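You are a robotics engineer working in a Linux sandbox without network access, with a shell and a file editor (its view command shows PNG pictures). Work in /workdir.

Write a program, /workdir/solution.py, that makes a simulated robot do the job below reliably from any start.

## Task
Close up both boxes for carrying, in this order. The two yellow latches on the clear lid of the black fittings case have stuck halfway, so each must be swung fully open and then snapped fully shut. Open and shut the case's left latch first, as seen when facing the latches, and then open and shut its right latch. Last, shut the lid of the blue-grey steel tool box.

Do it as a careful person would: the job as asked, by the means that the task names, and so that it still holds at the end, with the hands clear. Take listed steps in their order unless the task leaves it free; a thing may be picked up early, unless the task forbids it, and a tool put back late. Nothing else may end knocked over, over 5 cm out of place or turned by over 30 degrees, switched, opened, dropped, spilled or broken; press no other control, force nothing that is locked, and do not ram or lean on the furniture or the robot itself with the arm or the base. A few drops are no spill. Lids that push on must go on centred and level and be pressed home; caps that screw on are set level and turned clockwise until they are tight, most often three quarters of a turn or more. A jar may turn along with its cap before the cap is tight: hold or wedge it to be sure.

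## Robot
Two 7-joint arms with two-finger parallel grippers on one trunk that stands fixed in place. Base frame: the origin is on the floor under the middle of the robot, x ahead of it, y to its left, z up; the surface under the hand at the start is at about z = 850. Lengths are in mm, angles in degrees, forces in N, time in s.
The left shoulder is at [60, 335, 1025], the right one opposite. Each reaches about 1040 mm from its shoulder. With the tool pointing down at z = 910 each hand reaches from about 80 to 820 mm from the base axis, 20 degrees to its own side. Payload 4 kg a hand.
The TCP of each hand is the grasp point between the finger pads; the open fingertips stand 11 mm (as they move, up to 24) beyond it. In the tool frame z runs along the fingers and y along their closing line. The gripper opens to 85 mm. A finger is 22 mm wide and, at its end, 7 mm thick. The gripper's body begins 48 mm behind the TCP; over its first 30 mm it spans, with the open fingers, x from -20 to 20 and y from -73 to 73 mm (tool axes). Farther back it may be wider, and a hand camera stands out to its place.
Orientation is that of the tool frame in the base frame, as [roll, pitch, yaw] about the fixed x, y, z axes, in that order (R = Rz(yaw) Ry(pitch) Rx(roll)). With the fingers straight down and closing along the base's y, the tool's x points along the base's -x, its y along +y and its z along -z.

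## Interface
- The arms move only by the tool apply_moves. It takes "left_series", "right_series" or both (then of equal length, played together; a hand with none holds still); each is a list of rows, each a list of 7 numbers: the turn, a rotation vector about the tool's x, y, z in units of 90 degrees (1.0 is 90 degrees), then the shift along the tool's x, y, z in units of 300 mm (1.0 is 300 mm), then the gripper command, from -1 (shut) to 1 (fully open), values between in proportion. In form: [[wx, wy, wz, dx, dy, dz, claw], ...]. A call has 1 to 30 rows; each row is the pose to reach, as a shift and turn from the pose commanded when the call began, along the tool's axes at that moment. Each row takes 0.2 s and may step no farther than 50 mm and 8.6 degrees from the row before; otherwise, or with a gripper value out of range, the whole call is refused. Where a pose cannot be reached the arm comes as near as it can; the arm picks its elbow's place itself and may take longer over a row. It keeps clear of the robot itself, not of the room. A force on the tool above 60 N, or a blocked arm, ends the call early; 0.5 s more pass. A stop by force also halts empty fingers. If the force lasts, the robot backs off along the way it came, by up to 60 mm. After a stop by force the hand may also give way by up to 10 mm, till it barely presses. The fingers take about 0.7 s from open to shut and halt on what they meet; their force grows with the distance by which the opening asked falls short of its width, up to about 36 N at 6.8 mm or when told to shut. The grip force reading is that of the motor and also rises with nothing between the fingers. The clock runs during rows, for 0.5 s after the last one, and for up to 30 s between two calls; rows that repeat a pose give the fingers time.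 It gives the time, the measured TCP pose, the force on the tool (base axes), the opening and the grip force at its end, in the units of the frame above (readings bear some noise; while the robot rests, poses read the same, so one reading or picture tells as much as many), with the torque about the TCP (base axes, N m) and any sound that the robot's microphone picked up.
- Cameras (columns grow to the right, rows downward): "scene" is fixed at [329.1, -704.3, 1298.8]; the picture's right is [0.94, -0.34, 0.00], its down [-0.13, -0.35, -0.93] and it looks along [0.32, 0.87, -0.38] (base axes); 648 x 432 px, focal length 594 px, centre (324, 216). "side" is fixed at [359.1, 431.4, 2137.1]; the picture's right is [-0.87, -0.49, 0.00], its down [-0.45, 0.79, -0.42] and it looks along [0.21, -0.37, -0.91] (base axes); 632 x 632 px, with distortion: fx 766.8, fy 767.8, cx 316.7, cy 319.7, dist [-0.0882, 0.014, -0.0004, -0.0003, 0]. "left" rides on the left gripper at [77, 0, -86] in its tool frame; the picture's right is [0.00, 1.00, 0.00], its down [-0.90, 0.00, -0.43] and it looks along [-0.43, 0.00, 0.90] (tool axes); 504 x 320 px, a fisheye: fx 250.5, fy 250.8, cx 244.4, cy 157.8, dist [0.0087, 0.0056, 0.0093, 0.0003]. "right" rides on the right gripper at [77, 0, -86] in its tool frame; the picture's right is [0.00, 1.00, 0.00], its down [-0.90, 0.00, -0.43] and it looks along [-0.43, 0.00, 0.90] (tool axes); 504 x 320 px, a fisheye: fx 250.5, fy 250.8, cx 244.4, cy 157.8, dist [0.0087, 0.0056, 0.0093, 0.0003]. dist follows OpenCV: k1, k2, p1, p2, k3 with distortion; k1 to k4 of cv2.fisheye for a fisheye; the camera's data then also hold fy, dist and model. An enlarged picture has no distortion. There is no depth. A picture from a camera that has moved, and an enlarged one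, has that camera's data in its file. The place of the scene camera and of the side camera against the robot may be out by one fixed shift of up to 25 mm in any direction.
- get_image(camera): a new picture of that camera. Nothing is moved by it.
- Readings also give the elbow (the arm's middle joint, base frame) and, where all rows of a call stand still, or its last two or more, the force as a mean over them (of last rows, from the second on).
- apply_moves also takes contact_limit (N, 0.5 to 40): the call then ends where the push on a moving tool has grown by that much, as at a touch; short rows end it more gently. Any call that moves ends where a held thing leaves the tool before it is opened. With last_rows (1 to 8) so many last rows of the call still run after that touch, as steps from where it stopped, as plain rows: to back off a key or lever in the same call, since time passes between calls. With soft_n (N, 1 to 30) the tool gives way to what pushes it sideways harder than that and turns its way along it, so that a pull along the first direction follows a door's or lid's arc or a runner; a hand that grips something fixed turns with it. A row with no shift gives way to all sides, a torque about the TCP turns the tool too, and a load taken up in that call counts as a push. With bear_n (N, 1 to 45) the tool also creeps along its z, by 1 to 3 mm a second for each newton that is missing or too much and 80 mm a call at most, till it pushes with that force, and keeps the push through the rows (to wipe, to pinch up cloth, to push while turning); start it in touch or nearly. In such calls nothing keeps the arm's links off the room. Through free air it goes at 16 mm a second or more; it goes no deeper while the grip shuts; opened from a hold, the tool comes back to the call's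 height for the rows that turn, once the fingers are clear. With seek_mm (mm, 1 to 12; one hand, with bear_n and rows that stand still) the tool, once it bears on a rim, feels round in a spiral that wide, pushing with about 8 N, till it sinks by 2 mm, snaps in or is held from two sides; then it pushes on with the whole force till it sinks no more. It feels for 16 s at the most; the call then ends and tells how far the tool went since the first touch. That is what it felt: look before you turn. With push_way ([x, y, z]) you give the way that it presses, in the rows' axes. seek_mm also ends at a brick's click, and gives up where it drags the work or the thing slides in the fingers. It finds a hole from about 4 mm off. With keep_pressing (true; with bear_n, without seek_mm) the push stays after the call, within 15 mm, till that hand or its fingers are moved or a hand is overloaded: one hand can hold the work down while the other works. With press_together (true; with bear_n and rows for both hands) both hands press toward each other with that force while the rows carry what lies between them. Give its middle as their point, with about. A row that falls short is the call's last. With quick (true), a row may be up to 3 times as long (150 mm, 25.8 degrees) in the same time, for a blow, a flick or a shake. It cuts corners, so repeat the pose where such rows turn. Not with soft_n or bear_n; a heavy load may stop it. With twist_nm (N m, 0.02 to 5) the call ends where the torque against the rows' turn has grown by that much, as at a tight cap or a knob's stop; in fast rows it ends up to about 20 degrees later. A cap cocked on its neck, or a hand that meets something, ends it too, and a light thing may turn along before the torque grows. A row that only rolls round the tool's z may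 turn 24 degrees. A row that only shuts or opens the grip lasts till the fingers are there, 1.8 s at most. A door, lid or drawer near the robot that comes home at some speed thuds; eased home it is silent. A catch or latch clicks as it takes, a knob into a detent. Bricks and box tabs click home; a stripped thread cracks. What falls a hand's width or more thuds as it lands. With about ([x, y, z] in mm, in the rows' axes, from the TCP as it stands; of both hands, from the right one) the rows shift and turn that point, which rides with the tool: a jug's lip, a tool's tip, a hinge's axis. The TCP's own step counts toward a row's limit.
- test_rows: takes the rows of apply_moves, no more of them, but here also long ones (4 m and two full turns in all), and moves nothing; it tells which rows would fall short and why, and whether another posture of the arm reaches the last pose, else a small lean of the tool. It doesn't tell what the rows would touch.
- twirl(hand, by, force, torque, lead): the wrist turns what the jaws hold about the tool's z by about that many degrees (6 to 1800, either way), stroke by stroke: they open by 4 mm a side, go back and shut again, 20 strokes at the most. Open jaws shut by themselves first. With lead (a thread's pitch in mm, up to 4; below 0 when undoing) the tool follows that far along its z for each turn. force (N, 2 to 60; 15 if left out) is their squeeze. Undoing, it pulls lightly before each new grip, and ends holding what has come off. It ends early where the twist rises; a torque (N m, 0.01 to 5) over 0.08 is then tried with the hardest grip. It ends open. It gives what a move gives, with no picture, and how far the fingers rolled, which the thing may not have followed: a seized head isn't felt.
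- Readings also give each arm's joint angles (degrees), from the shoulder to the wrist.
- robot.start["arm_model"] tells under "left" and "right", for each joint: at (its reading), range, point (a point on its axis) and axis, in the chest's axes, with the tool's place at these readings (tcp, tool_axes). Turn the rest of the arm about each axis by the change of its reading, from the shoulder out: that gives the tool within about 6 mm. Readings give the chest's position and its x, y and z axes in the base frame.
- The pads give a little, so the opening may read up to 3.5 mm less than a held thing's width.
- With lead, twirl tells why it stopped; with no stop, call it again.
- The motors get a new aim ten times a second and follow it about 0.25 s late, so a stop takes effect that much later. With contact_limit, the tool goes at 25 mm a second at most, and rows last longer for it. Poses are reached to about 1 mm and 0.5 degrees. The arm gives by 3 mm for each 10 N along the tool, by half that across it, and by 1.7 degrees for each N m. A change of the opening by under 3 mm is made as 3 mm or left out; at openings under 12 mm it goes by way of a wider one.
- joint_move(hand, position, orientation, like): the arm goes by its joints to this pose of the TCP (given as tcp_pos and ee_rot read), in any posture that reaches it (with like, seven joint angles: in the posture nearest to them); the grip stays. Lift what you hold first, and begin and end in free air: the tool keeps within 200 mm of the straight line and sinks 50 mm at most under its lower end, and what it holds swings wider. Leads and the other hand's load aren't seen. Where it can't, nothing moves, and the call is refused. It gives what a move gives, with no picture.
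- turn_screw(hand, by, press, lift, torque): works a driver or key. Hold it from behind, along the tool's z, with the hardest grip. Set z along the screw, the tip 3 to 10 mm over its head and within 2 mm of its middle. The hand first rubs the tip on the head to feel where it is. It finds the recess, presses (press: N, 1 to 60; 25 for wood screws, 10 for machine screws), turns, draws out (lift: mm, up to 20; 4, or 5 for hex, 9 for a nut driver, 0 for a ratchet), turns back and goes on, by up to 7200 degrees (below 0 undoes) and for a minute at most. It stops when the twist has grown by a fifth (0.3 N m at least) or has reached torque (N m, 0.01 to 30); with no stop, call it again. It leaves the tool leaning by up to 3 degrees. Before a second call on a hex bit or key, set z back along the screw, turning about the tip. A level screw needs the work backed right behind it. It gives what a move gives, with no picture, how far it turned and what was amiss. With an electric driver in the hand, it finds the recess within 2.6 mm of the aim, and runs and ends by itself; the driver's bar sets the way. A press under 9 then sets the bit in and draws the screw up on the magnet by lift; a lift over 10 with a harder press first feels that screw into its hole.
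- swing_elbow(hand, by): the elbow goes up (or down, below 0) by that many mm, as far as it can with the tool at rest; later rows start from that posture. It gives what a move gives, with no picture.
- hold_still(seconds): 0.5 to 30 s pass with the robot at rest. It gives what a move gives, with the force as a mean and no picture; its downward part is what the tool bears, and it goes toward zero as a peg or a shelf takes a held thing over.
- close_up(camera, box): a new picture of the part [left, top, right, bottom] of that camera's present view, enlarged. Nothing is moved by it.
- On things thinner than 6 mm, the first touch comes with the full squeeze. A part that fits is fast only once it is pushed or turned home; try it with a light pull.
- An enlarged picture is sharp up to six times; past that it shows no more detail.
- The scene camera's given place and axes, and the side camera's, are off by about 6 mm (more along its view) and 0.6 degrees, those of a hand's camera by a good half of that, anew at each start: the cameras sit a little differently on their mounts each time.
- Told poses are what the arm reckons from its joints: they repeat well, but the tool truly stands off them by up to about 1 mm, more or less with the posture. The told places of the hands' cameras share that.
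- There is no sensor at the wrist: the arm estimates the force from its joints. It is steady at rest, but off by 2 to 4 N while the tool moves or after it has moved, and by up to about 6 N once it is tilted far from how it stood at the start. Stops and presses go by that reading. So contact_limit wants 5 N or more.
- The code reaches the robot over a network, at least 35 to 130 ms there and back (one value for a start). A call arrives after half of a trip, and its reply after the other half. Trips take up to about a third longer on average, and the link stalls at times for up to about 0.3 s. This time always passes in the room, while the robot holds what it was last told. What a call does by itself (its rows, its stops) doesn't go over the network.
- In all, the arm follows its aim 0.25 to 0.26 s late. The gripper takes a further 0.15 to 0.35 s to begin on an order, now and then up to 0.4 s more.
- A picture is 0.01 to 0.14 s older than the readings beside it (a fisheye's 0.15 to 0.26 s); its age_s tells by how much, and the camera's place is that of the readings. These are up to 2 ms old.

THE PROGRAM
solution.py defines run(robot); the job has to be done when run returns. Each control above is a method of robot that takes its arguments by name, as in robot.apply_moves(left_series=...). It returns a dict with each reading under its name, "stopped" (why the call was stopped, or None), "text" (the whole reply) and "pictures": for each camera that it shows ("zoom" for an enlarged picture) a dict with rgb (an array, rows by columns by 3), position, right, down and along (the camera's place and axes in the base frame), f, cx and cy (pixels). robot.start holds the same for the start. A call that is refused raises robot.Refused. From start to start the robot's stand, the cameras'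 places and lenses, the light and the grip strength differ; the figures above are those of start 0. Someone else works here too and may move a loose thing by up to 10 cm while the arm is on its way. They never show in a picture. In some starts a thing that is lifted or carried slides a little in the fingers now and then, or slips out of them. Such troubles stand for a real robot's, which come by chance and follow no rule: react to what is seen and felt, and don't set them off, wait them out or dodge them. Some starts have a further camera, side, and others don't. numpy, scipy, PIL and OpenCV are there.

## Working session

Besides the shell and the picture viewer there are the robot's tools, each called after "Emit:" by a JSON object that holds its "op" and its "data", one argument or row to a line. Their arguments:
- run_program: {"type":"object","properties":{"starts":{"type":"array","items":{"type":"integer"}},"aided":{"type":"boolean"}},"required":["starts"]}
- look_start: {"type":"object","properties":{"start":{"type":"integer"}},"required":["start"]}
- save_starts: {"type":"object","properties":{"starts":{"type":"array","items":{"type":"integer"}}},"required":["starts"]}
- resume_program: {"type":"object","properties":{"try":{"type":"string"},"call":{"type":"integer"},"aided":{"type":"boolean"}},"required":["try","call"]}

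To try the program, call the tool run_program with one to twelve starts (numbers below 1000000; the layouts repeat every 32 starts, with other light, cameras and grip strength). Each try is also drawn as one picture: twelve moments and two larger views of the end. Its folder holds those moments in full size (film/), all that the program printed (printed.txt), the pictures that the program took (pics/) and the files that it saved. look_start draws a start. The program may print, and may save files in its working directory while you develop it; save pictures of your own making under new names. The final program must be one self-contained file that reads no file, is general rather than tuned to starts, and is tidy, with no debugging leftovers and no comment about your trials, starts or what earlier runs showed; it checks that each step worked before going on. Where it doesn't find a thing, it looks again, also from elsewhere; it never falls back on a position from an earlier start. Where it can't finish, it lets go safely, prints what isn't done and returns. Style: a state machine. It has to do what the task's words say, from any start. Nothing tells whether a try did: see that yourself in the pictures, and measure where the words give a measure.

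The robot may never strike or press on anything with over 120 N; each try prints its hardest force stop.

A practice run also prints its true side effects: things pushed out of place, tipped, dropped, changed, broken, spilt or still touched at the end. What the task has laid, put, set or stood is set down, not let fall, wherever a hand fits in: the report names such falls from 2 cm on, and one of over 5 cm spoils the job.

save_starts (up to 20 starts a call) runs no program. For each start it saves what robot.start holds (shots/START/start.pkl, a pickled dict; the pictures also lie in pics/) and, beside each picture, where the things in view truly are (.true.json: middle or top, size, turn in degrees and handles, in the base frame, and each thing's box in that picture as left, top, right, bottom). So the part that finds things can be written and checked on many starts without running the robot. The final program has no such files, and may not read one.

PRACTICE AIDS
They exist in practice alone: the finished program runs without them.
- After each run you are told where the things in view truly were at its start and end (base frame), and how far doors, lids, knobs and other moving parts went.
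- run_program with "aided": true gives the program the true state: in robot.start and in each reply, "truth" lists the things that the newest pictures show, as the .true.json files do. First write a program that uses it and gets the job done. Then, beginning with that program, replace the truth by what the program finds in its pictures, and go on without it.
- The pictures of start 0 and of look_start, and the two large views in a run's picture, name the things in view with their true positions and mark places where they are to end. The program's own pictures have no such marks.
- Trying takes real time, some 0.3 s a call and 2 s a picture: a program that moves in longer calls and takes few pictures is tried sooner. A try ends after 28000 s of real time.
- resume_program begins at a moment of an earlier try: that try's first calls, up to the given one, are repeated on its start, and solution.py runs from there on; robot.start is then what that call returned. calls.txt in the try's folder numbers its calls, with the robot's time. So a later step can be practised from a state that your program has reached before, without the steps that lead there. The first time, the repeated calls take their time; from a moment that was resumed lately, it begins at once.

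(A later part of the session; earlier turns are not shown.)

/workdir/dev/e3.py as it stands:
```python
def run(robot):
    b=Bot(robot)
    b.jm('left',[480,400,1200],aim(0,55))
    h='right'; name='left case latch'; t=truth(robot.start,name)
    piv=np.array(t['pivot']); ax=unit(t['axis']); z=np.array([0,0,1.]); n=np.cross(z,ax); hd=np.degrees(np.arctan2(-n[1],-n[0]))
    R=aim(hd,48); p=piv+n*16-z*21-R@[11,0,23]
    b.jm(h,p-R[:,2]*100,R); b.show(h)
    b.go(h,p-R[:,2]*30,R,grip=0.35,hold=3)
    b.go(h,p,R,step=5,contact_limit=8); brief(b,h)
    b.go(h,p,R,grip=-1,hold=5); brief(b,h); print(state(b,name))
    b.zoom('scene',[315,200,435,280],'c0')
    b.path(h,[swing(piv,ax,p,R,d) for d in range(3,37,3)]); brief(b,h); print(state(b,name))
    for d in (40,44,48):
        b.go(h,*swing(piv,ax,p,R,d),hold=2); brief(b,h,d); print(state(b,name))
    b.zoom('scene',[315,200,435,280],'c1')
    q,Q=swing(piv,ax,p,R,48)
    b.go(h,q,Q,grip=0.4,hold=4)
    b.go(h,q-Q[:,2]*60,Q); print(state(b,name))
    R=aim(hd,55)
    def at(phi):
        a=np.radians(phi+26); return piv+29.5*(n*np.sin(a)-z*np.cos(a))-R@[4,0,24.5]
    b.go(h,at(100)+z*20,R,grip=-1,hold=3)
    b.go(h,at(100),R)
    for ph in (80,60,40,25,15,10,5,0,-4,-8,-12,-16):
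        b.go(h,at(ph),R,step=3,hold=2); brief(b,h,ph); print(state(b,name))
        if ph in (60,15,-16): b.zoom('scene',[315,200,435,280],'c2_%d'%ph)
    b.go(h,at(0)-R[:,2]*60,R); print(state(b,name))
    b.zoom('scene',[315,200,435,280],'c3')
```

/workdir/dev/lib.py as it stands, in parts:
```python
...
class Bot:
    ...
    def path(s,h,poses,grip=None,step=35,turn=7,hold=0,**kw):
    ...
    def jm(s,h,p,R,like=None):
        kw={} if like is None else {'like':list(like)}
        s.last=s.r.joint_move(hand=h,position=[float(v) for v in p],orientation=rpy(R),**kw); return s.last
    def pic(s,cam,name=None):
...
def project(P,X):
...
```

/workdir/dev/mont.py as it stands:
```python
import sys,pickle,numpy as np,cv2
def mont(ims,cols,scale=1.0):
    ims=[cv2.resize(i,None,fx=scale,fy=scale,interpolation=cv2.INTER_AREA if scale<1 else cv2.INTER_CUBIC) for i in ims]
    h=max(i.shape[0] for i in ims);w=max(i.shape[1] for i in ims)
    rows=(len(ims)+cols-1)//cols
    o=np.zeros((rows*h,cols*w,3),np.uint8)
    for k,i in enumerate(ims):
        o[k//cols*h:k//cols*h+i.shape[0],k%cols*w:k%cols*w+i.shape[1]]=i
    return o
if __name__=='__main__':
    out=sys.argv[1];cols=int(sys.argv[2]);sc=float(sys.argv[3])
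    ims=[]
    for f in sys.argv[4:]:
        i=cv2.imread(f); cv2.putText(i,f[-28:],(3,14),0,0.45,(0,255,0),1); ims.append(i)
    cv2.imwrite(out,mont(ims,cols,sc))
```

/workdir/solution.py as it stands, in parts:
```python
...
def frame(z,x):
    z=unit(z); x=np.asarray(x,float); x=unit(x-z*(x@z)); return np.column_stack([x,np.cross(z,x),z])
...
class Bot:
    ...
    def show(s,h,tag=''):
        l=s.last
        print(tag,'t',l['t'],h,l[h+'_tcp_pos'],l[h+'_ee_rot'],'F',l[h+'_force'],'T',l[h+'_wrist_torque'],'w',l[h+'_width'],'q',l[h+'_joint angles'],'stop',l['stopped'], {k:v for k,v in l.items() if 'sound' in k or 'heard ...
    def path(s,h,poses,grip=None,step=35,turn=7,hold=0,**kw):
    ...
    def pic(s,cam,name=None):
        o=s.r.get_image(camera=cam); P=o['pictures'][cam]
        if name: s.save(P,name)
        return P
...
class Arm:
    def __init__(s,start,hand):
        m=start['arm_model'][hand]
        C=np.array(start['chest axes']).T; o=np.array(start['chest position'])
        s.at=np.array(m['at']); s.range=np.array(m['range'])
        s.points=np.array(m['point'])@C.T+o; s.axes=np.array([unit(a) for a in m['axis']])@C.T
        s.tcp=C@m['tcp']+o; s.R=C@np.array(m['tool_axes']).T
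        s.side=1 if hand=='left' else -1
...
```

View /workdir/dev/m1.png

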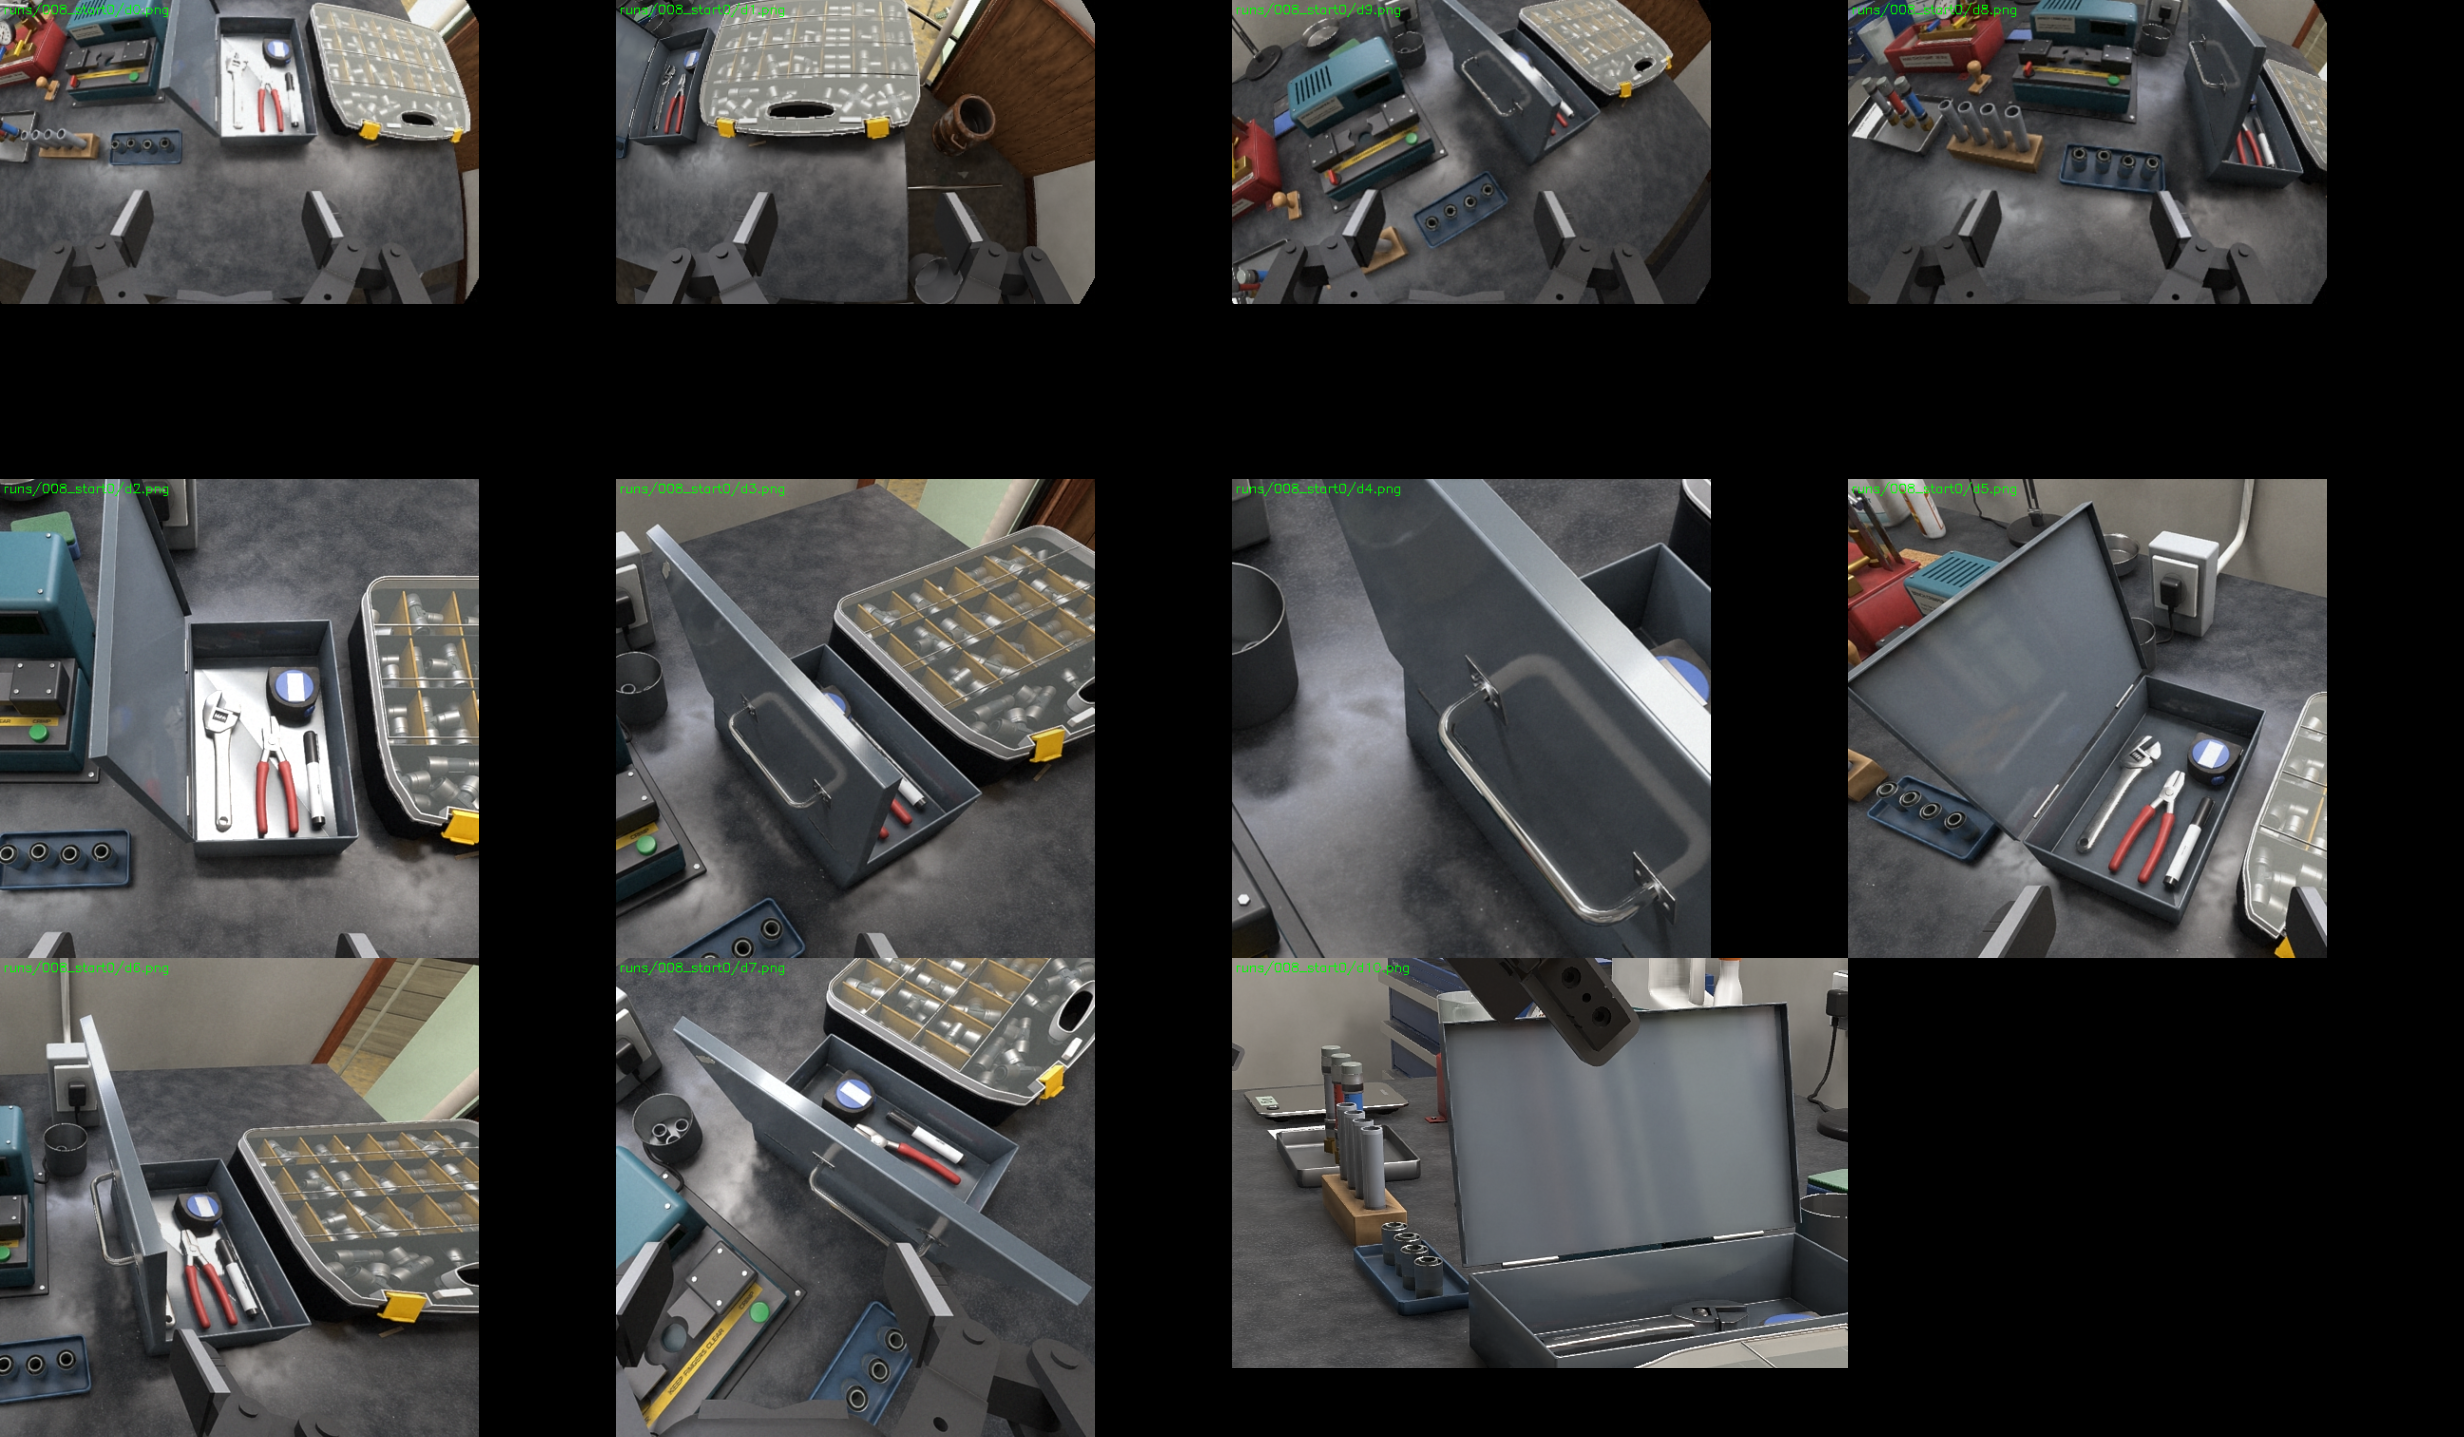

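```bash
cd /workdir; cat > dev/fit1.py <<'E'
import sys; sys.path.insert(0,'dev')
from lib import *
from mont import mont
from scipy.optimize import least_squares
from scipy.ndimage import map_coordinates
Z=np.array([0,0,1.])
names='L f0 f1 zt zb LL e0 e1 mt ms be bm ba'.split()
s0=np.array([157.5,4.5,199.5,-1,-67,160,2,202,2,-13,102,30,55.])
def model(s,piv,yaw,th):
    L,f0,f1,zt,zb,LL,e0,e1,mt,ms,be,bm,ba=s
    a=np.array([np.cos(np.radians(yaw)),np.sin(np.radians(yaw)),0]); f=np.cross(a,Z); t=np.radians(th)
    B=np.array([a,f,Z]); D=np.array([a,f*np.cos(t)+Z*np.sin(t),Z*np.cos(t)-f*np.sin(t)])
    seg=[]; faces=[]
    def rect(x,y0,y1,z): return np.array([[-x,y0,z],[x,y0,z],[x,y1,z],[-x,y1,z]])
    T=piv+rect(L,f0,f1,zt)@B; U=piv+rect(L,f0,f1,zb)@B; P=piv+rect(LL,e0,e1,mt)@D; Q=piv+rect(LL,e0,e1,ms)@D
    for i in range(4):
        j=(i+1)%4
        seg+=[(T[i],T[j]),(U[i],U[j]),(T[i],U[i]),(P[i],P[j])]; faces.append((T[i],T[j]-T[i],U[i]-T[i]))
        if i: seg.append((Q[i],Q[j])); faces.append((P[i],P[j]-P[i],Q[i]-P[i]))
    faces.append((P[0],P[1]-P[0],P[3]-P[0]))
    return np.array(seg),faces,piv+np.array([[-ba,be,mt],[-ba,be,bm],[ba,be,bm],[ba,be,mt]])@D
def hidden(X,c,faces):
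    h=np.zeros(len(X),bool); d=c-X; d/=np.linalg.norm(d,axis=1)[:,None]
    for o,u,v in faces:
        n=np.cross(u,v); t=((o-X)@n)/(d@n+1e-9); p=X+d*t[:,None]-o; A=p@u/(u@u); Bv=p@v/(v@v)
        h|=(t>2)&(A>0)&(A<1)&(Bv>0)&(Bv<1)
    return h
def corr(P,c):
    M=np.array([P['right'],P['down'],P['along']]); Q=dict(P); Q['position']=P['position']+c[:3]@M
    M=Rot.from_rotvec(np.radians(c[3:])).as_matrix()@M; Q['right'],Q['down'],Q['along']=M; return Q
Ps=[pickle.load(open(f'runs/008_start0/d{n}.pkl','rb')) for n in (2,3,5,6,7,4)]
G=[cv2.GaussianBlur(P['rgb'].astype(np.float32).mean(2),(0,0),0.8) for P in Ps]
w=np.linspace(0.06,0.94,12)
def pts(x):
    seg,faces,bail=model(x[:13],np.array([777,331,917.]),1.8,105)
    X=(seg[:,None,0]*(1-w)[:,None]+seg[:,None,1]*w[:,None]).reshape(-1,3); d=np.repeat(seg[:,1]-seg[:,0],len(w),0); d/=np.linalg.norm(d,axis=1)[:,None]
    return X,d,faces,bail
x=np.r_[s0,np.zeros(6),np.zeros(3*len(Ps))]
def cam(x,i):
    P=corr(Ps[i],x[13:19]); P['position']=P['position']+x[19+3*i:22+3*i]; return P
for r in (9,7,5,4,3,3,2,2):
    X,d,faces,_=pts(x); M=[]
    for i in range(len(Ps)):
        P=cam(x,i); u=project(P,X); t=project(P,X+d)-u; t/=np.linalg.norm(t,axis=1)[:,None]; n=t[:,::-1]*[1,-1]
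        ok=~hidden(X,P['position'],faces)&(u>12).all(1)&(u<492).all(1); k=np.where(ok)[0]
        o=np.arange(-r-0.5,r+0.6,0.5); al=np.arange(-6,7,2)
        S=u[k,None,None]+n[k,None,None]*o[None,:,None,None]+t[k,None,None]*al[None,None,:,None]
        pr=map_coordinates(G[i],[S[...,1],S[...,0]],order=1).mean(2); g=np.abs(pr[:,2:]-pr[:,:-2]); o=o[1:-1]
        j=(np.sqrt(g)*np.exp(-0.5*(o/r)**2)).argmax(1); good=g[np.arange(len(k)),j]>1.5
        M.append((k[good],(u[k]+n[k]*o[j,None])[good],n[k][good]))
    def res(x):
        X=pts(x)[0]
        return np.concatenate([((project(cam(x,i),X[k])-q)*n).sum(1) for i,(k,q,n) in enumerate(M)]+[(x[:13]-s0)*0.3,x[13:16]/3,x[16:19]/0.3,x[19:]*2])
    o=least_squares(res,x,loss='cauchy',f_scale=max(1,r/4)); x=o.x
print(dict(zip(names,x[:13].round(1).tolist())),x[13:19],x[19:],np.median(np.abs(o.fun)))
ims=[]
X,d,faces,bail=pts(x)
for i,P in enumerate(Ps):
    im=P['rgb'][...,::-1].copy(); P=cam(x,i)
    for u in project(P,X[~hidden(X,P['position'],faces)]): cv2.circle(im,tuple(int(round(v)) for v in u),1,(0,255,0),-1)
    cv2.polylines(im,[project(P,bail).round().astype(np.int32)],False,(0,0,255),1)
    ims.append(im)
cv2.imwrite('dev/m1.png',mont(ims,3,1))
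E
python3 dev/fit1.py
```

```text
{'L': 156.2, 'f0': 5.2, 'f1': 198.7, 'zt': -2.5, 'zb': -67.0, 'LL': 159.5, 'e0': -7.4, 'e1': 201.1, 'mt': 1.5, 'ms': -11.7, 'be': 102.0, 'bm': 30.0, 'ba': 55.0} [ 2.5  -2.14 -4.21 -0.18 -0.23  0.36] [-0.01 -0.05  0.88  0.14 -0.11 -0.11  0.28 -0.02  0.08 -0.2  -0.04 -0.59  0.04  0.66  0.08  0.05 -0.02  0.05] 0.09685112753643266
```

View /workdir/dev/m1.png

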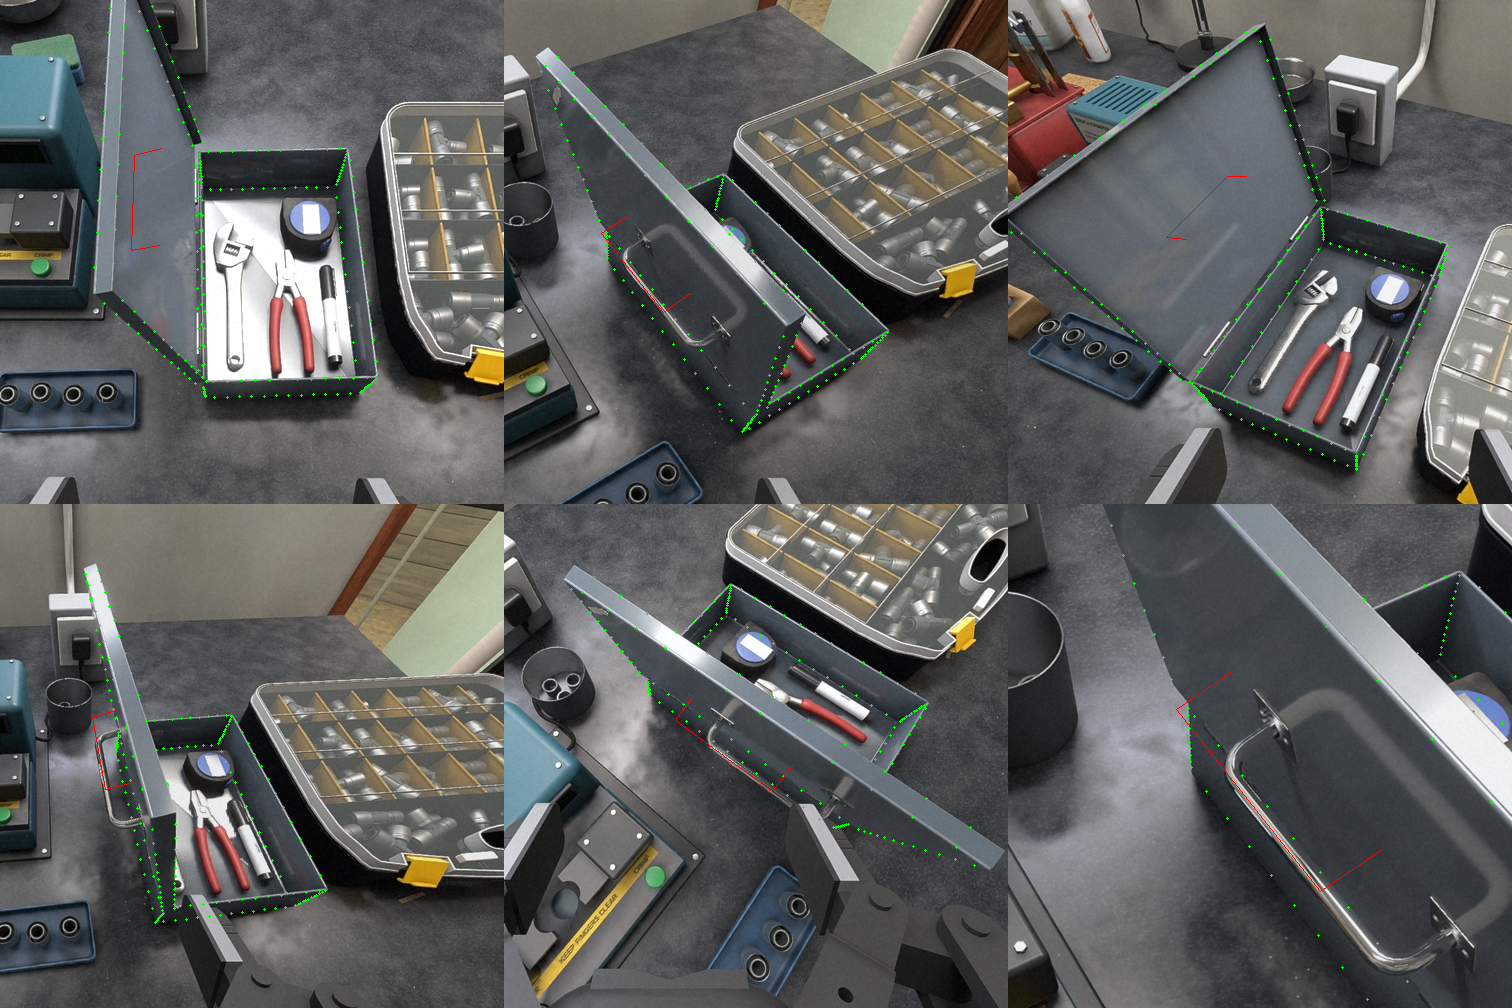

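```bash
cd /workdir; cat > dev/main.py <<'E'
"""Close up the fittings case and the steel tool box.

Each latch is pinched by its sides and swung open about its own hinge, then
pushed shut with the closed fingertips until it clicks. The tool box's lid is
taken by its wire handle and eased down. Latches and box are found by fitting
their shapes to pictures from the hand cameras, before and after every step.

Lengths are in mm, angles in degrees and forces in N. A pose is a pair of the
TCP's position and the matrix whose columns are the tool's axes.
"""
import itertools
from collections import Counter
from dataclasses import dataclass, replace

import cv2
import numpy as np
from scipy.ndimage import map_coordinates
from scipy.optimize import least_squares
from scipy.spatial.transform import Rotation

UP = np.array([0.0, 0.0, 1.0])
BENCH_Z = 850.0
TRAVEL_Z = 1220.0           # the hands clear everything on the bench at this height

# The gripper, in its tool frame.
FULL_OPENING = 85.0
FINGER_CORNER = np.array([11.0, 0.0, 24.0])     # camera-side end of a nearly shut finger
CAMERA_AT = np.array([77.0, 0.0, -86.0])
CAMERA_AXES = np.array([[0.0, 1.0, 0.0], [-0.9025, 0.0, -0.4307], [-0.4307, 0.0, 0.9025]])
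MOUNT_DOUBT = np.array([3.0, 3.0, 3.0, 0.35, 0.35, 0.35])   # of the camera's place and turn

# A shut latch as blocks, from its hinge: (outward, along the hinge, up).
LATCH_BLOCKS = [
    ((4.2, 6.8), (-20.0, 20.0), (-27.8, 5.0)),          # plate
    ((-3.2, 6.8), (-20.0, 20.0), (2.0, 5.0)),           # top flange
    ((-0.6, 6.8), (-20.0, 20.0), (-27.8, -25.1)),       # hook
    ((4.2, 12.9), (-13.1, 13.1), (-27.8, -25.2)),       # finger lip
]
LATCH_CORNERS = np.array([list(itertools.product(*block)) for block in LATCH_BLOCKS])
LATCH_MIDDLE = np.array([5.5, 0.0, -12.0])
LATCH_HEIGHT = 75.0         # of its hinge above the bench
LATCH_SPACING = 304.0
LATCH_SPLAY = 10.0          # each latch is turned outward on the case's curved front
LATCH_TRAVEL = 80.0
RIM_CLEARANCE = 15.5        # open fingers stay this far out from the hinge, off the case's rim

# The tool box, from the middle of its hinge: (along the hinge, to the front, up).
BOX_HINGE_HEIGHT = 67.0
BOX_HALF_LENGTH, BOX_BACK, BOX_FRONT, BOX_RIM = 157.0, 5.0, 199.0, -2.0
LID_HALF_LENGTH, LID_BACK, LID_FRONT, LID_TOP, LID_SKIRT = 159.5, 3.0, 201.3, 1.5, -12.0
HANDLE = np.array([-41.0, 102.0, 30.0])         # middle of the handle's bar
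LID_TRAVEL = 105.0


class Trouble(Exception):
    """A step did not work."""


# ---------------------------------------------------------------- geometry

def unit(v):
    return v / np.linalg.norm(v, axis=-1, keepdims=True)


def level(heading):
    return np.array([np.cos(np.radians(heading)), np.sin(np.radians(heading)), 0.0])


def turn(axis, angle):
    return Rotation.from_rotvec(axis * np.radians(angle)).as_matrix()


def tool_axes(along, camera_side):
    x = unit(camera_side - along * (camera_side @ along))
    return np.column_stack([x, np.cross(along, x), along])


def aim(heading, dip):
    """Tool axes for fingers that point along the heading and dip down, the camera on top."""
    c, s = np.cos(np.radians(dip)), np.sin(np.radians(dip))
    return tool_axes(level(heading) * c - UP * s, level(heading) * s + UP * c)


def placed(point, axes, tool_point):
    """The pose that brings a point of the tool frame to a point in the room."""
    return point - axes @ tool_point, axes


def backed(pose, by):
    return pose[0] - pose[1][:, 2] * by, pose[1]


def raised(pose, z):
    return np.array([*pose[0][:2], max(z, pose[0][2])]), pose[1]


def gap(a, b):
    """Distance and angle between two poses."""
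    return np.linalg.norm(a[0] - b[0]), np.degrees(Rotation.from_matrix(a[1].T @ b[1]).magnitude())


def in_steps(start, poses, step, step_angle):
    steps = []
    for goal in poses:
        distance, angle = gap(start, goal)
        count = max(1, int(np.ceil(max(distance / step, angle / step_angle))))
        spin = Rotation.from_matrix(start[1].T @ goal[1]).as_rotvec()
        for part in np.arange(1, count + 1) / count:
            steps.append((start[0] + (goal[0] - start[0]) * part,
                          start[1] @ Rotation.from_rotvec(spin * part).as_matrix()))
        start = goal
    return steps


# ---------------------------------------------------------------- cameras

@dataclass
class View:
    """A picture with its camera: place, axes (right, down, along) and lens."""
    rgb: np.ndarray
    position: np.ndarray
    axes: np.ndarray
    focal: np.ndarray
    centre: np.ndarray
    fisheye: np.ndarray

    @classmethod
    def of(cls, p):
        return cls(np.asarray(p["rgb"]), np.array(p["position"], float),
                   unit(np.array([p["right"], p["down"], p["along"]], float)),
                   np.array([p["f"], p.get("fy", p["f"])], float), np.array([p["cx"], p["cy"]], float),
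                   np.array(p["dist"], float) if p.get("model") == "fisheye" else None)

    def corrected(self, mount, shift=0.0):
        """The same view with the camera shifted and turned on its mount."""
        return replace(self, position=self.position + mount[:3] @ self.axes + shift,
                       axes=Rotation.from_rotvec(np.radians(mount[3:])).as_matrix() @ self.axes)

    def project(self, points):
        seen = (points - self.position) @ self.axes.T
        across, depth = seen[..., :2], seen[..., 2:]
        if self.fisheye is None:
            return self.centre + self.focal * across / np.maximum(depth, 1.0)
        radius = np.linalg.norm(across, axis=-1, keepdims=True) + 1e-9
        angle = np.arctan2(radius, depth)
        bent = angle * np.polyval([*self.fisheye[::-1], 1.0], angle ** 2)
        return self.centre + self.focal * across / radius * bent

    def shows(self, pixels, border=0):
        return ((pixels >= border) & (pixels <= np.array(self.rgb.shape[1::-1]) - 1 - border)).all(-1)

    def mm_per_pixel(self, point):
        return np.linalg.norm(point - self.position) / self.focal[0]

    def plan(self, corner, size, cell):
        """The picture redrawn on a level plane, rows along x and columns along y."""
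        grid = np.zeros((*size, 3))
        grid[..., :2] = np.moveaxis(np.indices(size), 0, -1) * cell
        pixels = self.project(grid + corner).astype(np.float32)
        return cv2.remap(self.rgb, pixels, None, cv2.INTER_LINEAR)


def adjust(hand, views, guess, misfit, scale):
    """Fit an object's parameters together with the camera's mount and each view's small error.

    misfit(parameters, index, view) gives one view's residuals in mm. Returns the parameters,
    the corrected views, and the mount with its new weight.
    """
    n = len(guess)

    def cameras(x):
        return [view.corrected(x[n:n + 6], shift) for view, shift in zip(views, x[n + 6:].reshape(-1, 3))]

    def residuals(x):
        parts = []
        for index, view in enumerate(cameras(x)):
            r = misfit(x[:n], index, view)
            robust = np.sign(r) * np.sqrt(np.log1p((r / scale) ** 2))
            parts.append(robust * np.sqrt(40.0 / max(len(r), 40)))
        return np.concatenate([*parts, hand.mount_weight @ (x[n:n + 6] - hand.mount), x[n + 6:] / 0.5])

    start = np.concatenate([guess, hand.mount, np.zeros(3 * len(views))])
    fit = least_squares(lambda d: residuals(start + d), np.zeros(len(start)),
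                        x_scale="jac", max_nfev=30, ftol=1e-4)
    x = start + fit.x
    doubt = np.linalg.inv(fit.jac.T @ fit.jac + 1e-6 * np.eye(len(x)))[n:n + 6, n:n + 6]
    return x[:n], cameras(x), (x[n:n + 6], np.linalg.cholesky(np.linalg.inv(doubt)).T)


# ---------------------------------------------------------------- the latches

@dataclass
class Latch:
    hinge: np.ndarray
    heading: float          # the way that one looks when facing the latch
    angle: float            # 0 is shut

    @property
    def outward(self):
        return -level(self.heading)

    @property
    def axis(self):
        return level(self.heading + 90.0)

    def point(self, local, angle=None):
        swing = turn(self.axis, self.angle if angle is None else angle)
        return self.hinge + local @ np.array([self.outward, self.axis, UP]) @ swing.T

    def outline_distance(self, view, pixels):
        """Signed distance in mm from pixels to the latch's outline in a view."""
        distances = []
        for corners in view.project(self.point(LATCH_CORNERS)):
            hull = corners[cv2.convexHull(corners.astype(np.float32), returnPoints=False)[:, 0]]
            normals = unit((np.roll(hull, -1, 0) - hull)[:, ::-1] * [1.0, -1.0] + 1e-9)
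            distances.append((pixels @ normals.T - (hull * normals).sum(1)).max(1))
        return np.min(distances, 0) * view.mm_per_pixel(self.hinge)


def yellowness(rgb):
    r, g, b = np.moveaxis(cv2.GaussianBlur(rgb.astype(np.float32), (0, 0), 0.8), -1, 0)
    return (np.minimum(r, 1.4 * g) - b) / (np.maximum(r, g) + 12.0)


def find_latch_pair(view):
    """Rough places of the left and right latch: two yellow patches the right way apart."""
    cell, z = 2.0, BENCH_Z + LATCH_HEIGHT - 4.0
    corner = np.array([300.0, -750.0, z])
    mask = (yellowness(view.plan(corner, (350, 650), cell)) > 0.5).astype(np.uint8)
    contours = cv2.findContours(mask, cv2.RETR_EXTERNAL, cv2.CHAIN_APPROX_SIMPLE)[0]
    patches = []
    for contour in contours:
        (column, row), sides, _ = cv2.minAreaRect(contour)
        if 8.0 < min(sides) * cell and 28.0 < max(sides) * cell < 70.0:
            patches.append(corner + np.array([row, column, 0.0]) * cell)
    pairs = [(abs(np.linalg.norm(a - b) - LATCH_SPACING), a, b)
             for a, b in itertools.permutations(patches, 2) if a[1] > b[1]]
    pairs = [pair for pair in pairs if pair[0] < 20.0]
    if not pairs:
        return None
    _, left, right = min(pairs, key=lambda pair: pair[0])
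    heading = np.degrees(np.arctan2(right[0] - left[0], left[1] - right[1]))
    return {side: Latch(middle + level(heading + splay) * 12.0 + UP * 4.0, heading + splay, LATCH_TRAVEL / 2)
            for side, middle, splay in (("left", left, -LATCH_SPLAY), ("right", right, LATCH_SPLAY))}


def latch_outline(view, near):
    """Pixels on the outline of the latch that a close view shows whole."""
    yellow = yellowness(view.rgb)
    scale = view.mm_per_pixel(near)
    if (yellow > 0.5).sum() * scale ** 2 < 200.0:
        raise Trouble("the latch is not where it was seen")
    mask = (yellow > 0.72 * np.median(yellow[yellow > 0.5])).astype(np.uint8)
    mask = cv2.morphologyEx(mask, cv2.MORPH_OPEN, np.ones((5, 5), np.uint8))
    contours = cv2.findContours(mask, cv2.RETR_EXTERNAL, cv2.CHAIN_APPROX_NONE)[0]
    outline = max(contours, key=cv2.contourArea, default=np.zeros((1, 1, 2)))[:, 0].astype(float)
    if not view.shows(outline, 2).all():
        raise Trouble("the latch is not wholly in view")
    return outline[::max(1, len(outline) // 150)]


def fit_latch(hand, views, rough):
    """The latch whose shape best explains its outlines in several views."""
    outlines = [latch_outline(view, rough.hinge) for view in views]

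    def misfit(x, index, view):
        return Latch(x[:3], x[3], x[4]).outline_distance(view, outlines[index])

    def off_centre(point):
        return np.concatenate([view.corrected(hand.mount).project(point) - outline.mean(0)
                               for view, outline in zip(views, outlines)])

    middle = least_squares(off_centre, rough.hinge).x
    fits = []
    for angle in (5.0, LATCH_TRAVEL / 2, LATCH_TRAVEL):
        x = np.array([*(middle - Latch(np.zeros(3), rough.heading, angle).point(LATCH_MIDDLE)),
                      rough.heading, angle])
        for scale in (1.5, 0.3):
            x, cameras, mount = adjust(hand, views, x, misfit, scale)
        support = [np.mean(np.abs(misfit(x, *view)) < 0.5) for view in enumerate(cameras)]
        fits.append((np.mean(support), min(support), x, mount))
    _, least_support, x, mount = max(fits, key=lambda fit: fit[0])
    if least_support < 0.5 or not -6.0 < x[4] < LATCH_TRAVEL + 6.0:
        raise Trouble("the views of the latch do not agree")
    hand.mount, hand.mount_weight = mount
    return Latch(x[:3], x[3], x[4])


def latch_is_there(view, latch):
    """Whether the yellow in a view lies on the latch as it was measured."""
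    rows, columns = np.nonzero(yellowness(view.rgb)[::4, ::4] > 0.6)
    if len(rows) * (4 * view.mm_per_pixel(latch.hinge)) ** 2 < 200.0:
        return False
    return np.mean(latch.outline_distance(view, 4.0 * np.column_stack([columns, rows])) < 1.5) > 0.93


def latch_views(latch):
    """For each wanted view, poses from the best to the most easily reached."""
    def pose(aside, dip):
        return placed(latch.point(LATCH_MIDDLE), aim(latch.heading + aside, dip), np.array([10.0, 0.0, 90.0]))

    return [[pose(aside * part, 60.0 + (dip - 60.0) * part) for part in (1.0, 0.75, 0.5, 0.25, 0.0)]
            for aside, dip in ((0.0, 35.0), (35.0, 50.0), (0.0, 75.0), (-35.0, 50.0))]


def opening_path(latch, dip):
    """Poses of a pinch on the latch's sides, from the grip to just past fully open."""
    axes = aim(latch.heading, dip)
    edge = latch.point(np.array([6.0, 0.0, -24.7]))
    reach = min(((edge - latch.hinge) @ latch.outward - RIM_CLEARANCE) / np.cos(np.radians(dip)), 12.0)
    grip = placed(edge + axes[:, 2] * reach, axes, FINGER_CORNER - [0.0, 0.0, 1.0])
    swings = [turn(latch.axis, by) for by in np.linspace(0.0, LATCH_TRAVEL + 6.0 - latch.angle, 16)]
    return [(latch.hinge + swing @ (grip[0] - latch.hinge), swing @ axes) for swing in swings]


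def closing_path(latch, dip):
    """Poses in which the shut fingertips sweep the latch down until it meets its catch."""
    axes = aim(latch.heading, dip)
    return [placed(latch.point(np.array([7.0, 0.0, -20.0]), angle), axes, FINGER_CORNER)
            for angle in np.linspace(latch.angle + 30.0, 14.0, 16)]


# ---------------------------------------------------------------- the tool box

@dataclass
class ToolBox:
    hinge: np.ndarray
    heading: float          # of the hinge; the box lies to its right
    angle: float            # of the lid, 0 is shut

    def axes(self, angle):
        """Rows: along the hinge, to the free edge, and out of the top of a lid at this angle."""
        along = level(self.heading)
        return np.array([along, np.cross(along, UP), UP]) @ turn(along, -angle).T

    def point(self, local, angle):
        return self.hinge + np.asarray(local) @ self.axes(angle)

    def rings(self):
        """Corners of the body's rim and foot, and of the lid's top and skirt."""
        def ring(half, back, front, height, angle):
            return self.point([[-half, back, height], [half, back, height],
                               [half, front, height], [-half, front, height]], angle)

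        return ([ring(BOX_HALF_LENGTH, BOX_BACK, BOX_FRONT, z, 0.0) for z in (BOX_RIM, -BOX_HINGE_HEIGHT)]
                + [ring(LID_HALF_LENGTH, LID_BACK, LID_FRONT, z, self.angle) for z in (LID_TOP, LID_SKIRT)])

    def edge_points(self):
        """Points along the edges of body and lid, and the edges' directions there."""
        rim, foot, top, skirt = self.rings()
        edges = [(rim[i], foot[i], 3) for i in range(4)]
        edges += [(ring[i - 1], ring[i], 12) for ring in (rim, foot) for i in range(4)]
        edges += [(ring[i - 1], ring[i], 12) for ring in (top, skirt) for i in (0, 2, 3)]
        points = [a + np.outer((np.arange(n) + 0.5) / n, b - a) for a, b, n in edges]
        return np.concatenate(points), np.concatenate([np.tile(unit(b - a), (n, 1)) for a, b, n in edges])

    def hides(self, points, eye):
        rim, foot, top, skirt = self.rings()
        sheets = [(rim[i], rim[i - 1], foot[i]) for i in range(4)]
        sheets += [(top[i], top[i - 1], skirt[i]) for i in (0, 2, 3)] + [(top[0], top[1], top[3])]
        sight = unit(eye - points)
        hidden = np.zeros(len(points), bool)
        for corner, *ends in sheets:
            sides = np.array(ends) - corner
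            normal = np.cross(*sides)
            distance = (corner - points) @ normal / (sight @ normal + 1e-9)
            within = (points + sight * distance[:, None] - corner) @ sides.T / (sides ** 2).sum(1)
            hidden |= (distance > 1.0) & ((within > 0.0) & (within < 1.0)).all(1)
        return hidden


def brightness(rgb):
    return cv2.GaussianBlur(np.log(rgb.astype(np.float32).mean(2) + 20.0), (0, 0), 0.8)


def match_edges(view, grey, box, reach):
    """Look across each visible edge of the box, up to reach mm to each side, for an edge in the picture.

    Returns the indices of the edge points, the pixels found, the edges' normals in the picture,
    and a strength from 0 to 1 for each.
    """
    points, ways = box.edge_points()
    pixels = view.project(points)
    chosen = np.flatnonzero(view.shows(pixels, 8) & ~box.hides(points, view.position))
    pixels = pixels[chosen]
    along = unit(view.project(points[chosen] + ways[chosen]) - pixels + 1e-9)
    across = along[:, ::-1] * [1.0, -1.0]
    span = max(1.5, reach / view.mm_per_pixel(box.hinge))
    offsets = np.arange(-np.ceil(span) - 0.5, np.ceil(span) + 0.6, 0.5)
    patch = (pixels[:, None, None] + across[:, None, None] * offsets[:, None, None]
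             + along[:, None, None] * np.arange(-5.0, 6.0, 2.0)[:, None])
    profile = map_coordinates(grey, [patch[..., 1], patch[..., 0]], order=1, mode="nearest")
    slopes = profile[:, 2:] - profile[:, :-2]
    steady = np.maximum(np.abs(slopes.mean(2)) - slopes.std(2), 0.0)
    offsets = offsets[1:-1]
    best = (np.sqrt(steady) * np.exp(-0.5 * (offsets / span) ** 2)).argmax(1)
    strength = steady[np.arange(len(best)), best]
    return chosen, pixels + across * offsets[best, None], across, strength / (strength + 0.02)


def edge_support(view, grey, box, reach):
    strength = match_edges(view, grey, box, reach)[3]
    return strength.sum() / (len(strength) + 10.0)


def best_lid_angle(views, greys, box, reach):
    boxes = [replace(box, angle=angle) for angle in np.arange(0.0, LID_TRAVEL + 1.0, 1.5)]
    return max(boxes, key=lambda b: sum(edge_support(v, g, b, reach) for v, g in zip(views, greys)))


def settle_box(hand, views, greys, box, reaches):
    """Draw the box onto the edges in the views, looking less far for them each time."""
    cameras = [view.corrected(hand.mount) for view in views]
    for reach in reaches:
        matches = [match_edges(camera, grey, box, reach) for camera, grey in zip(cameras, greys)]
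        edge_points = {}

        def misfit(x, index, view):
            key = x.tobytes()
            if key not in edge_points:
                edge_points[key] = ToolBox(x[:3], x[3], x[4]).edge_points()[0]
            chosen, pixels, across, strength = matches[index]
            off = ((view.project(edge_points[key][chosen]) - pixels) * across).sum(1) * strength
            on_bench = (x[2] - BENCH_Z - BOX_HINGE_HEIGHT) * 0.3
            return np.append(off * view.mm_per_pixel(box.hinge), on_bench)

        x, cameras, mount = adjust(hand, views, [*box.hinge, box.heading, box.angle], misfit, max(0.7, reach / 3))
        box = ToolBox(x[:3], x[3], x[4])
    return box, [edge_support(camera, grey, box, 1.0) for camera, grey in zip(cameras, greys)], mount


def rim_candidates(view, count):
    """Likely places (middle, heading) of a rectangle the size of the box's rim."""
    cell, size = 2.5, 480
    corner = np.array([150.0, -400.0, BENCH_Z + BOX_HINGE_HEIGHT + BOX_RIM])
    grey = brightness(view.plan(corner, (size, size), cell))
    length, width = round(2 * BOX_HALF_LENGTH / cell), round((BOX_FRONT - BOX_BACK) / cell)

    def opposite_sides(image, side, apart):
        lines = np.abs(cv2.blur(cv2.Sobel(image, cv2.CV_32F, 1, 0), (1, 11)))
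        lines = cv2.dilate(lines / (lines + 0.3), np.ones((1, 3), np.uint8))
        lines = cv2.blur(lines - cv2.blur(lines, (21, 1)), (1, side))
        return np.roll(lines, apart // 2, 1), np.roll(lines, -(apart // 2), 1)

    found = []
    for heading in np.arange(-90.0, 90.0, 1.5):
        warp = cv2.getRotationMatrix2D((size / 2, size / 2), -heading, 1.0)
        image = cv2.warpAffine(grey, warp, (size, size), borderMode=cv2.BORDER_REPLICATE)
        sides = [*opposite_sides(image, length, width),
                 *(side.T for side in opposite_sides(np.ascontiguousarray(image.T), width, length))]
        score = np.mean(sides, 0) + np.min(sides, 0)
        for _ in range(3):
            _, value, _, at = cv2.minMaxLoc(score)
            cv2.circle(score, at, 8, -1.0, -1)
            column, row = cv2.invertAffineTransform(warp) @ [*at, 1.0]
            found.append((value, corner + np.array([row, column, 0.0]) * cell, heading))
    kept = []
    for _, middle, heading in sorted(found, key=lambda entry: -entry[0]):
        if all(np.linalg.norm(middle - m) > 15.0 or abs(heading - h) > 6.0 for m, h in kept):
            kept.append((middle, heading))
    return kept[:count]


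def find_tool_box(hand, view):
    """Rough place of the tool box in one wide view."""
    camera, grey = view.corrected(hand.mount), brightness(view.rgb)
    boxes = []
    for middle, long_way in rim_candidates(camera, 8):
        for heading in (long_way, long_way + 180.0):
            hinge = middle + level(heading + 90.0) * (BOX_BACK + BOX_FRONT) / 2 - UP * BOX_RIM
            boxes.append(best_lid_angle([camera], [grey], ToolBox(hinge, heading, 0.0), 4.0))
    boxes.sort(key=lambda box: -edge_support(camera, grey, box, 4.0))
    box, support, _ = max((settle_box(hand, [view], [grey], box, (6.0, 3.0)) for box in boxes[:4]),
                          key=lambda fit: fit[1][0])
    return box if support[0] > 0.4 else None


def fit_tool_box(hand, views, rough):
    greys = [brightness(view.rgb) for view in views]
    box = best_lid_angle([view.corrected(hand.mount) for view in views], greys, rough, 5.0)
    box, support, mount = settle_box(hand, views, greys, box, (10.0, 6.0, 4.0, 2.5, 1.5))
    if min(support) < 0.3:
        raise Trouble("the views of the tool box do not agree")
    hand.mount, hand.mount_weight = mount
    return box


def box_is_there(view, box):
    """Whether the box as it was measured fits a view better than it does when shifted."""
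    grey = brightness(view.rgb)
    shifted = [edge_support(view, grey, replace(box, hinge=box.hinge + level(way) * 9.0), 2.0)
               for way in range(0, 360, 45)]
    return edge_support(view, grey, box, 2.0) > max(1.3 * np.median(shifted), max(shifted))


def box_views(box):
    """For each wanted view, poses from the best to the most easily reached, all above the open lid."""
    middle = box.point([0.0, 50.0, 50.0], 0.0)

    def pose(aside, dip):
        axes = aim(box.heading + aside, dip)
        return raised(placed(middle, axes, np.array([-75.0, 0.0, 310.0])), box.hinge[2] + 250.0)

    return [[pose(aside * part, 45.0 + (dip - 45.0) * part) for part in (1.0, 0.75, 0.5, 0.25, 0.0)]
            for aside, dip in ((25.0, 35.0), (0.0, 55.0), (-45.0, 30.0))]


def lid_pose(box, angle, slant):
    """The pose that holds the handle's bar at this angle of the lid.

    The fingers slant along the bar. They turn less than the lid does, so the
    bar rolls between them and the wrist stays on the hinge's side.
    """
    along, _, outward = box.axes(angle - np.interp(angle, (0.0, LID_TRAVEL), (-30.0, 20.0)))
    fingers = along * np.cos(np.radians(slant)) - outward * np.sin(np.radians(slant))
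    return placed(box.point(HANDLE, angle), tool_axes(fingers, outward), np.array([0.0, 0.0, 14.0]))


def lid_path(box, slant):
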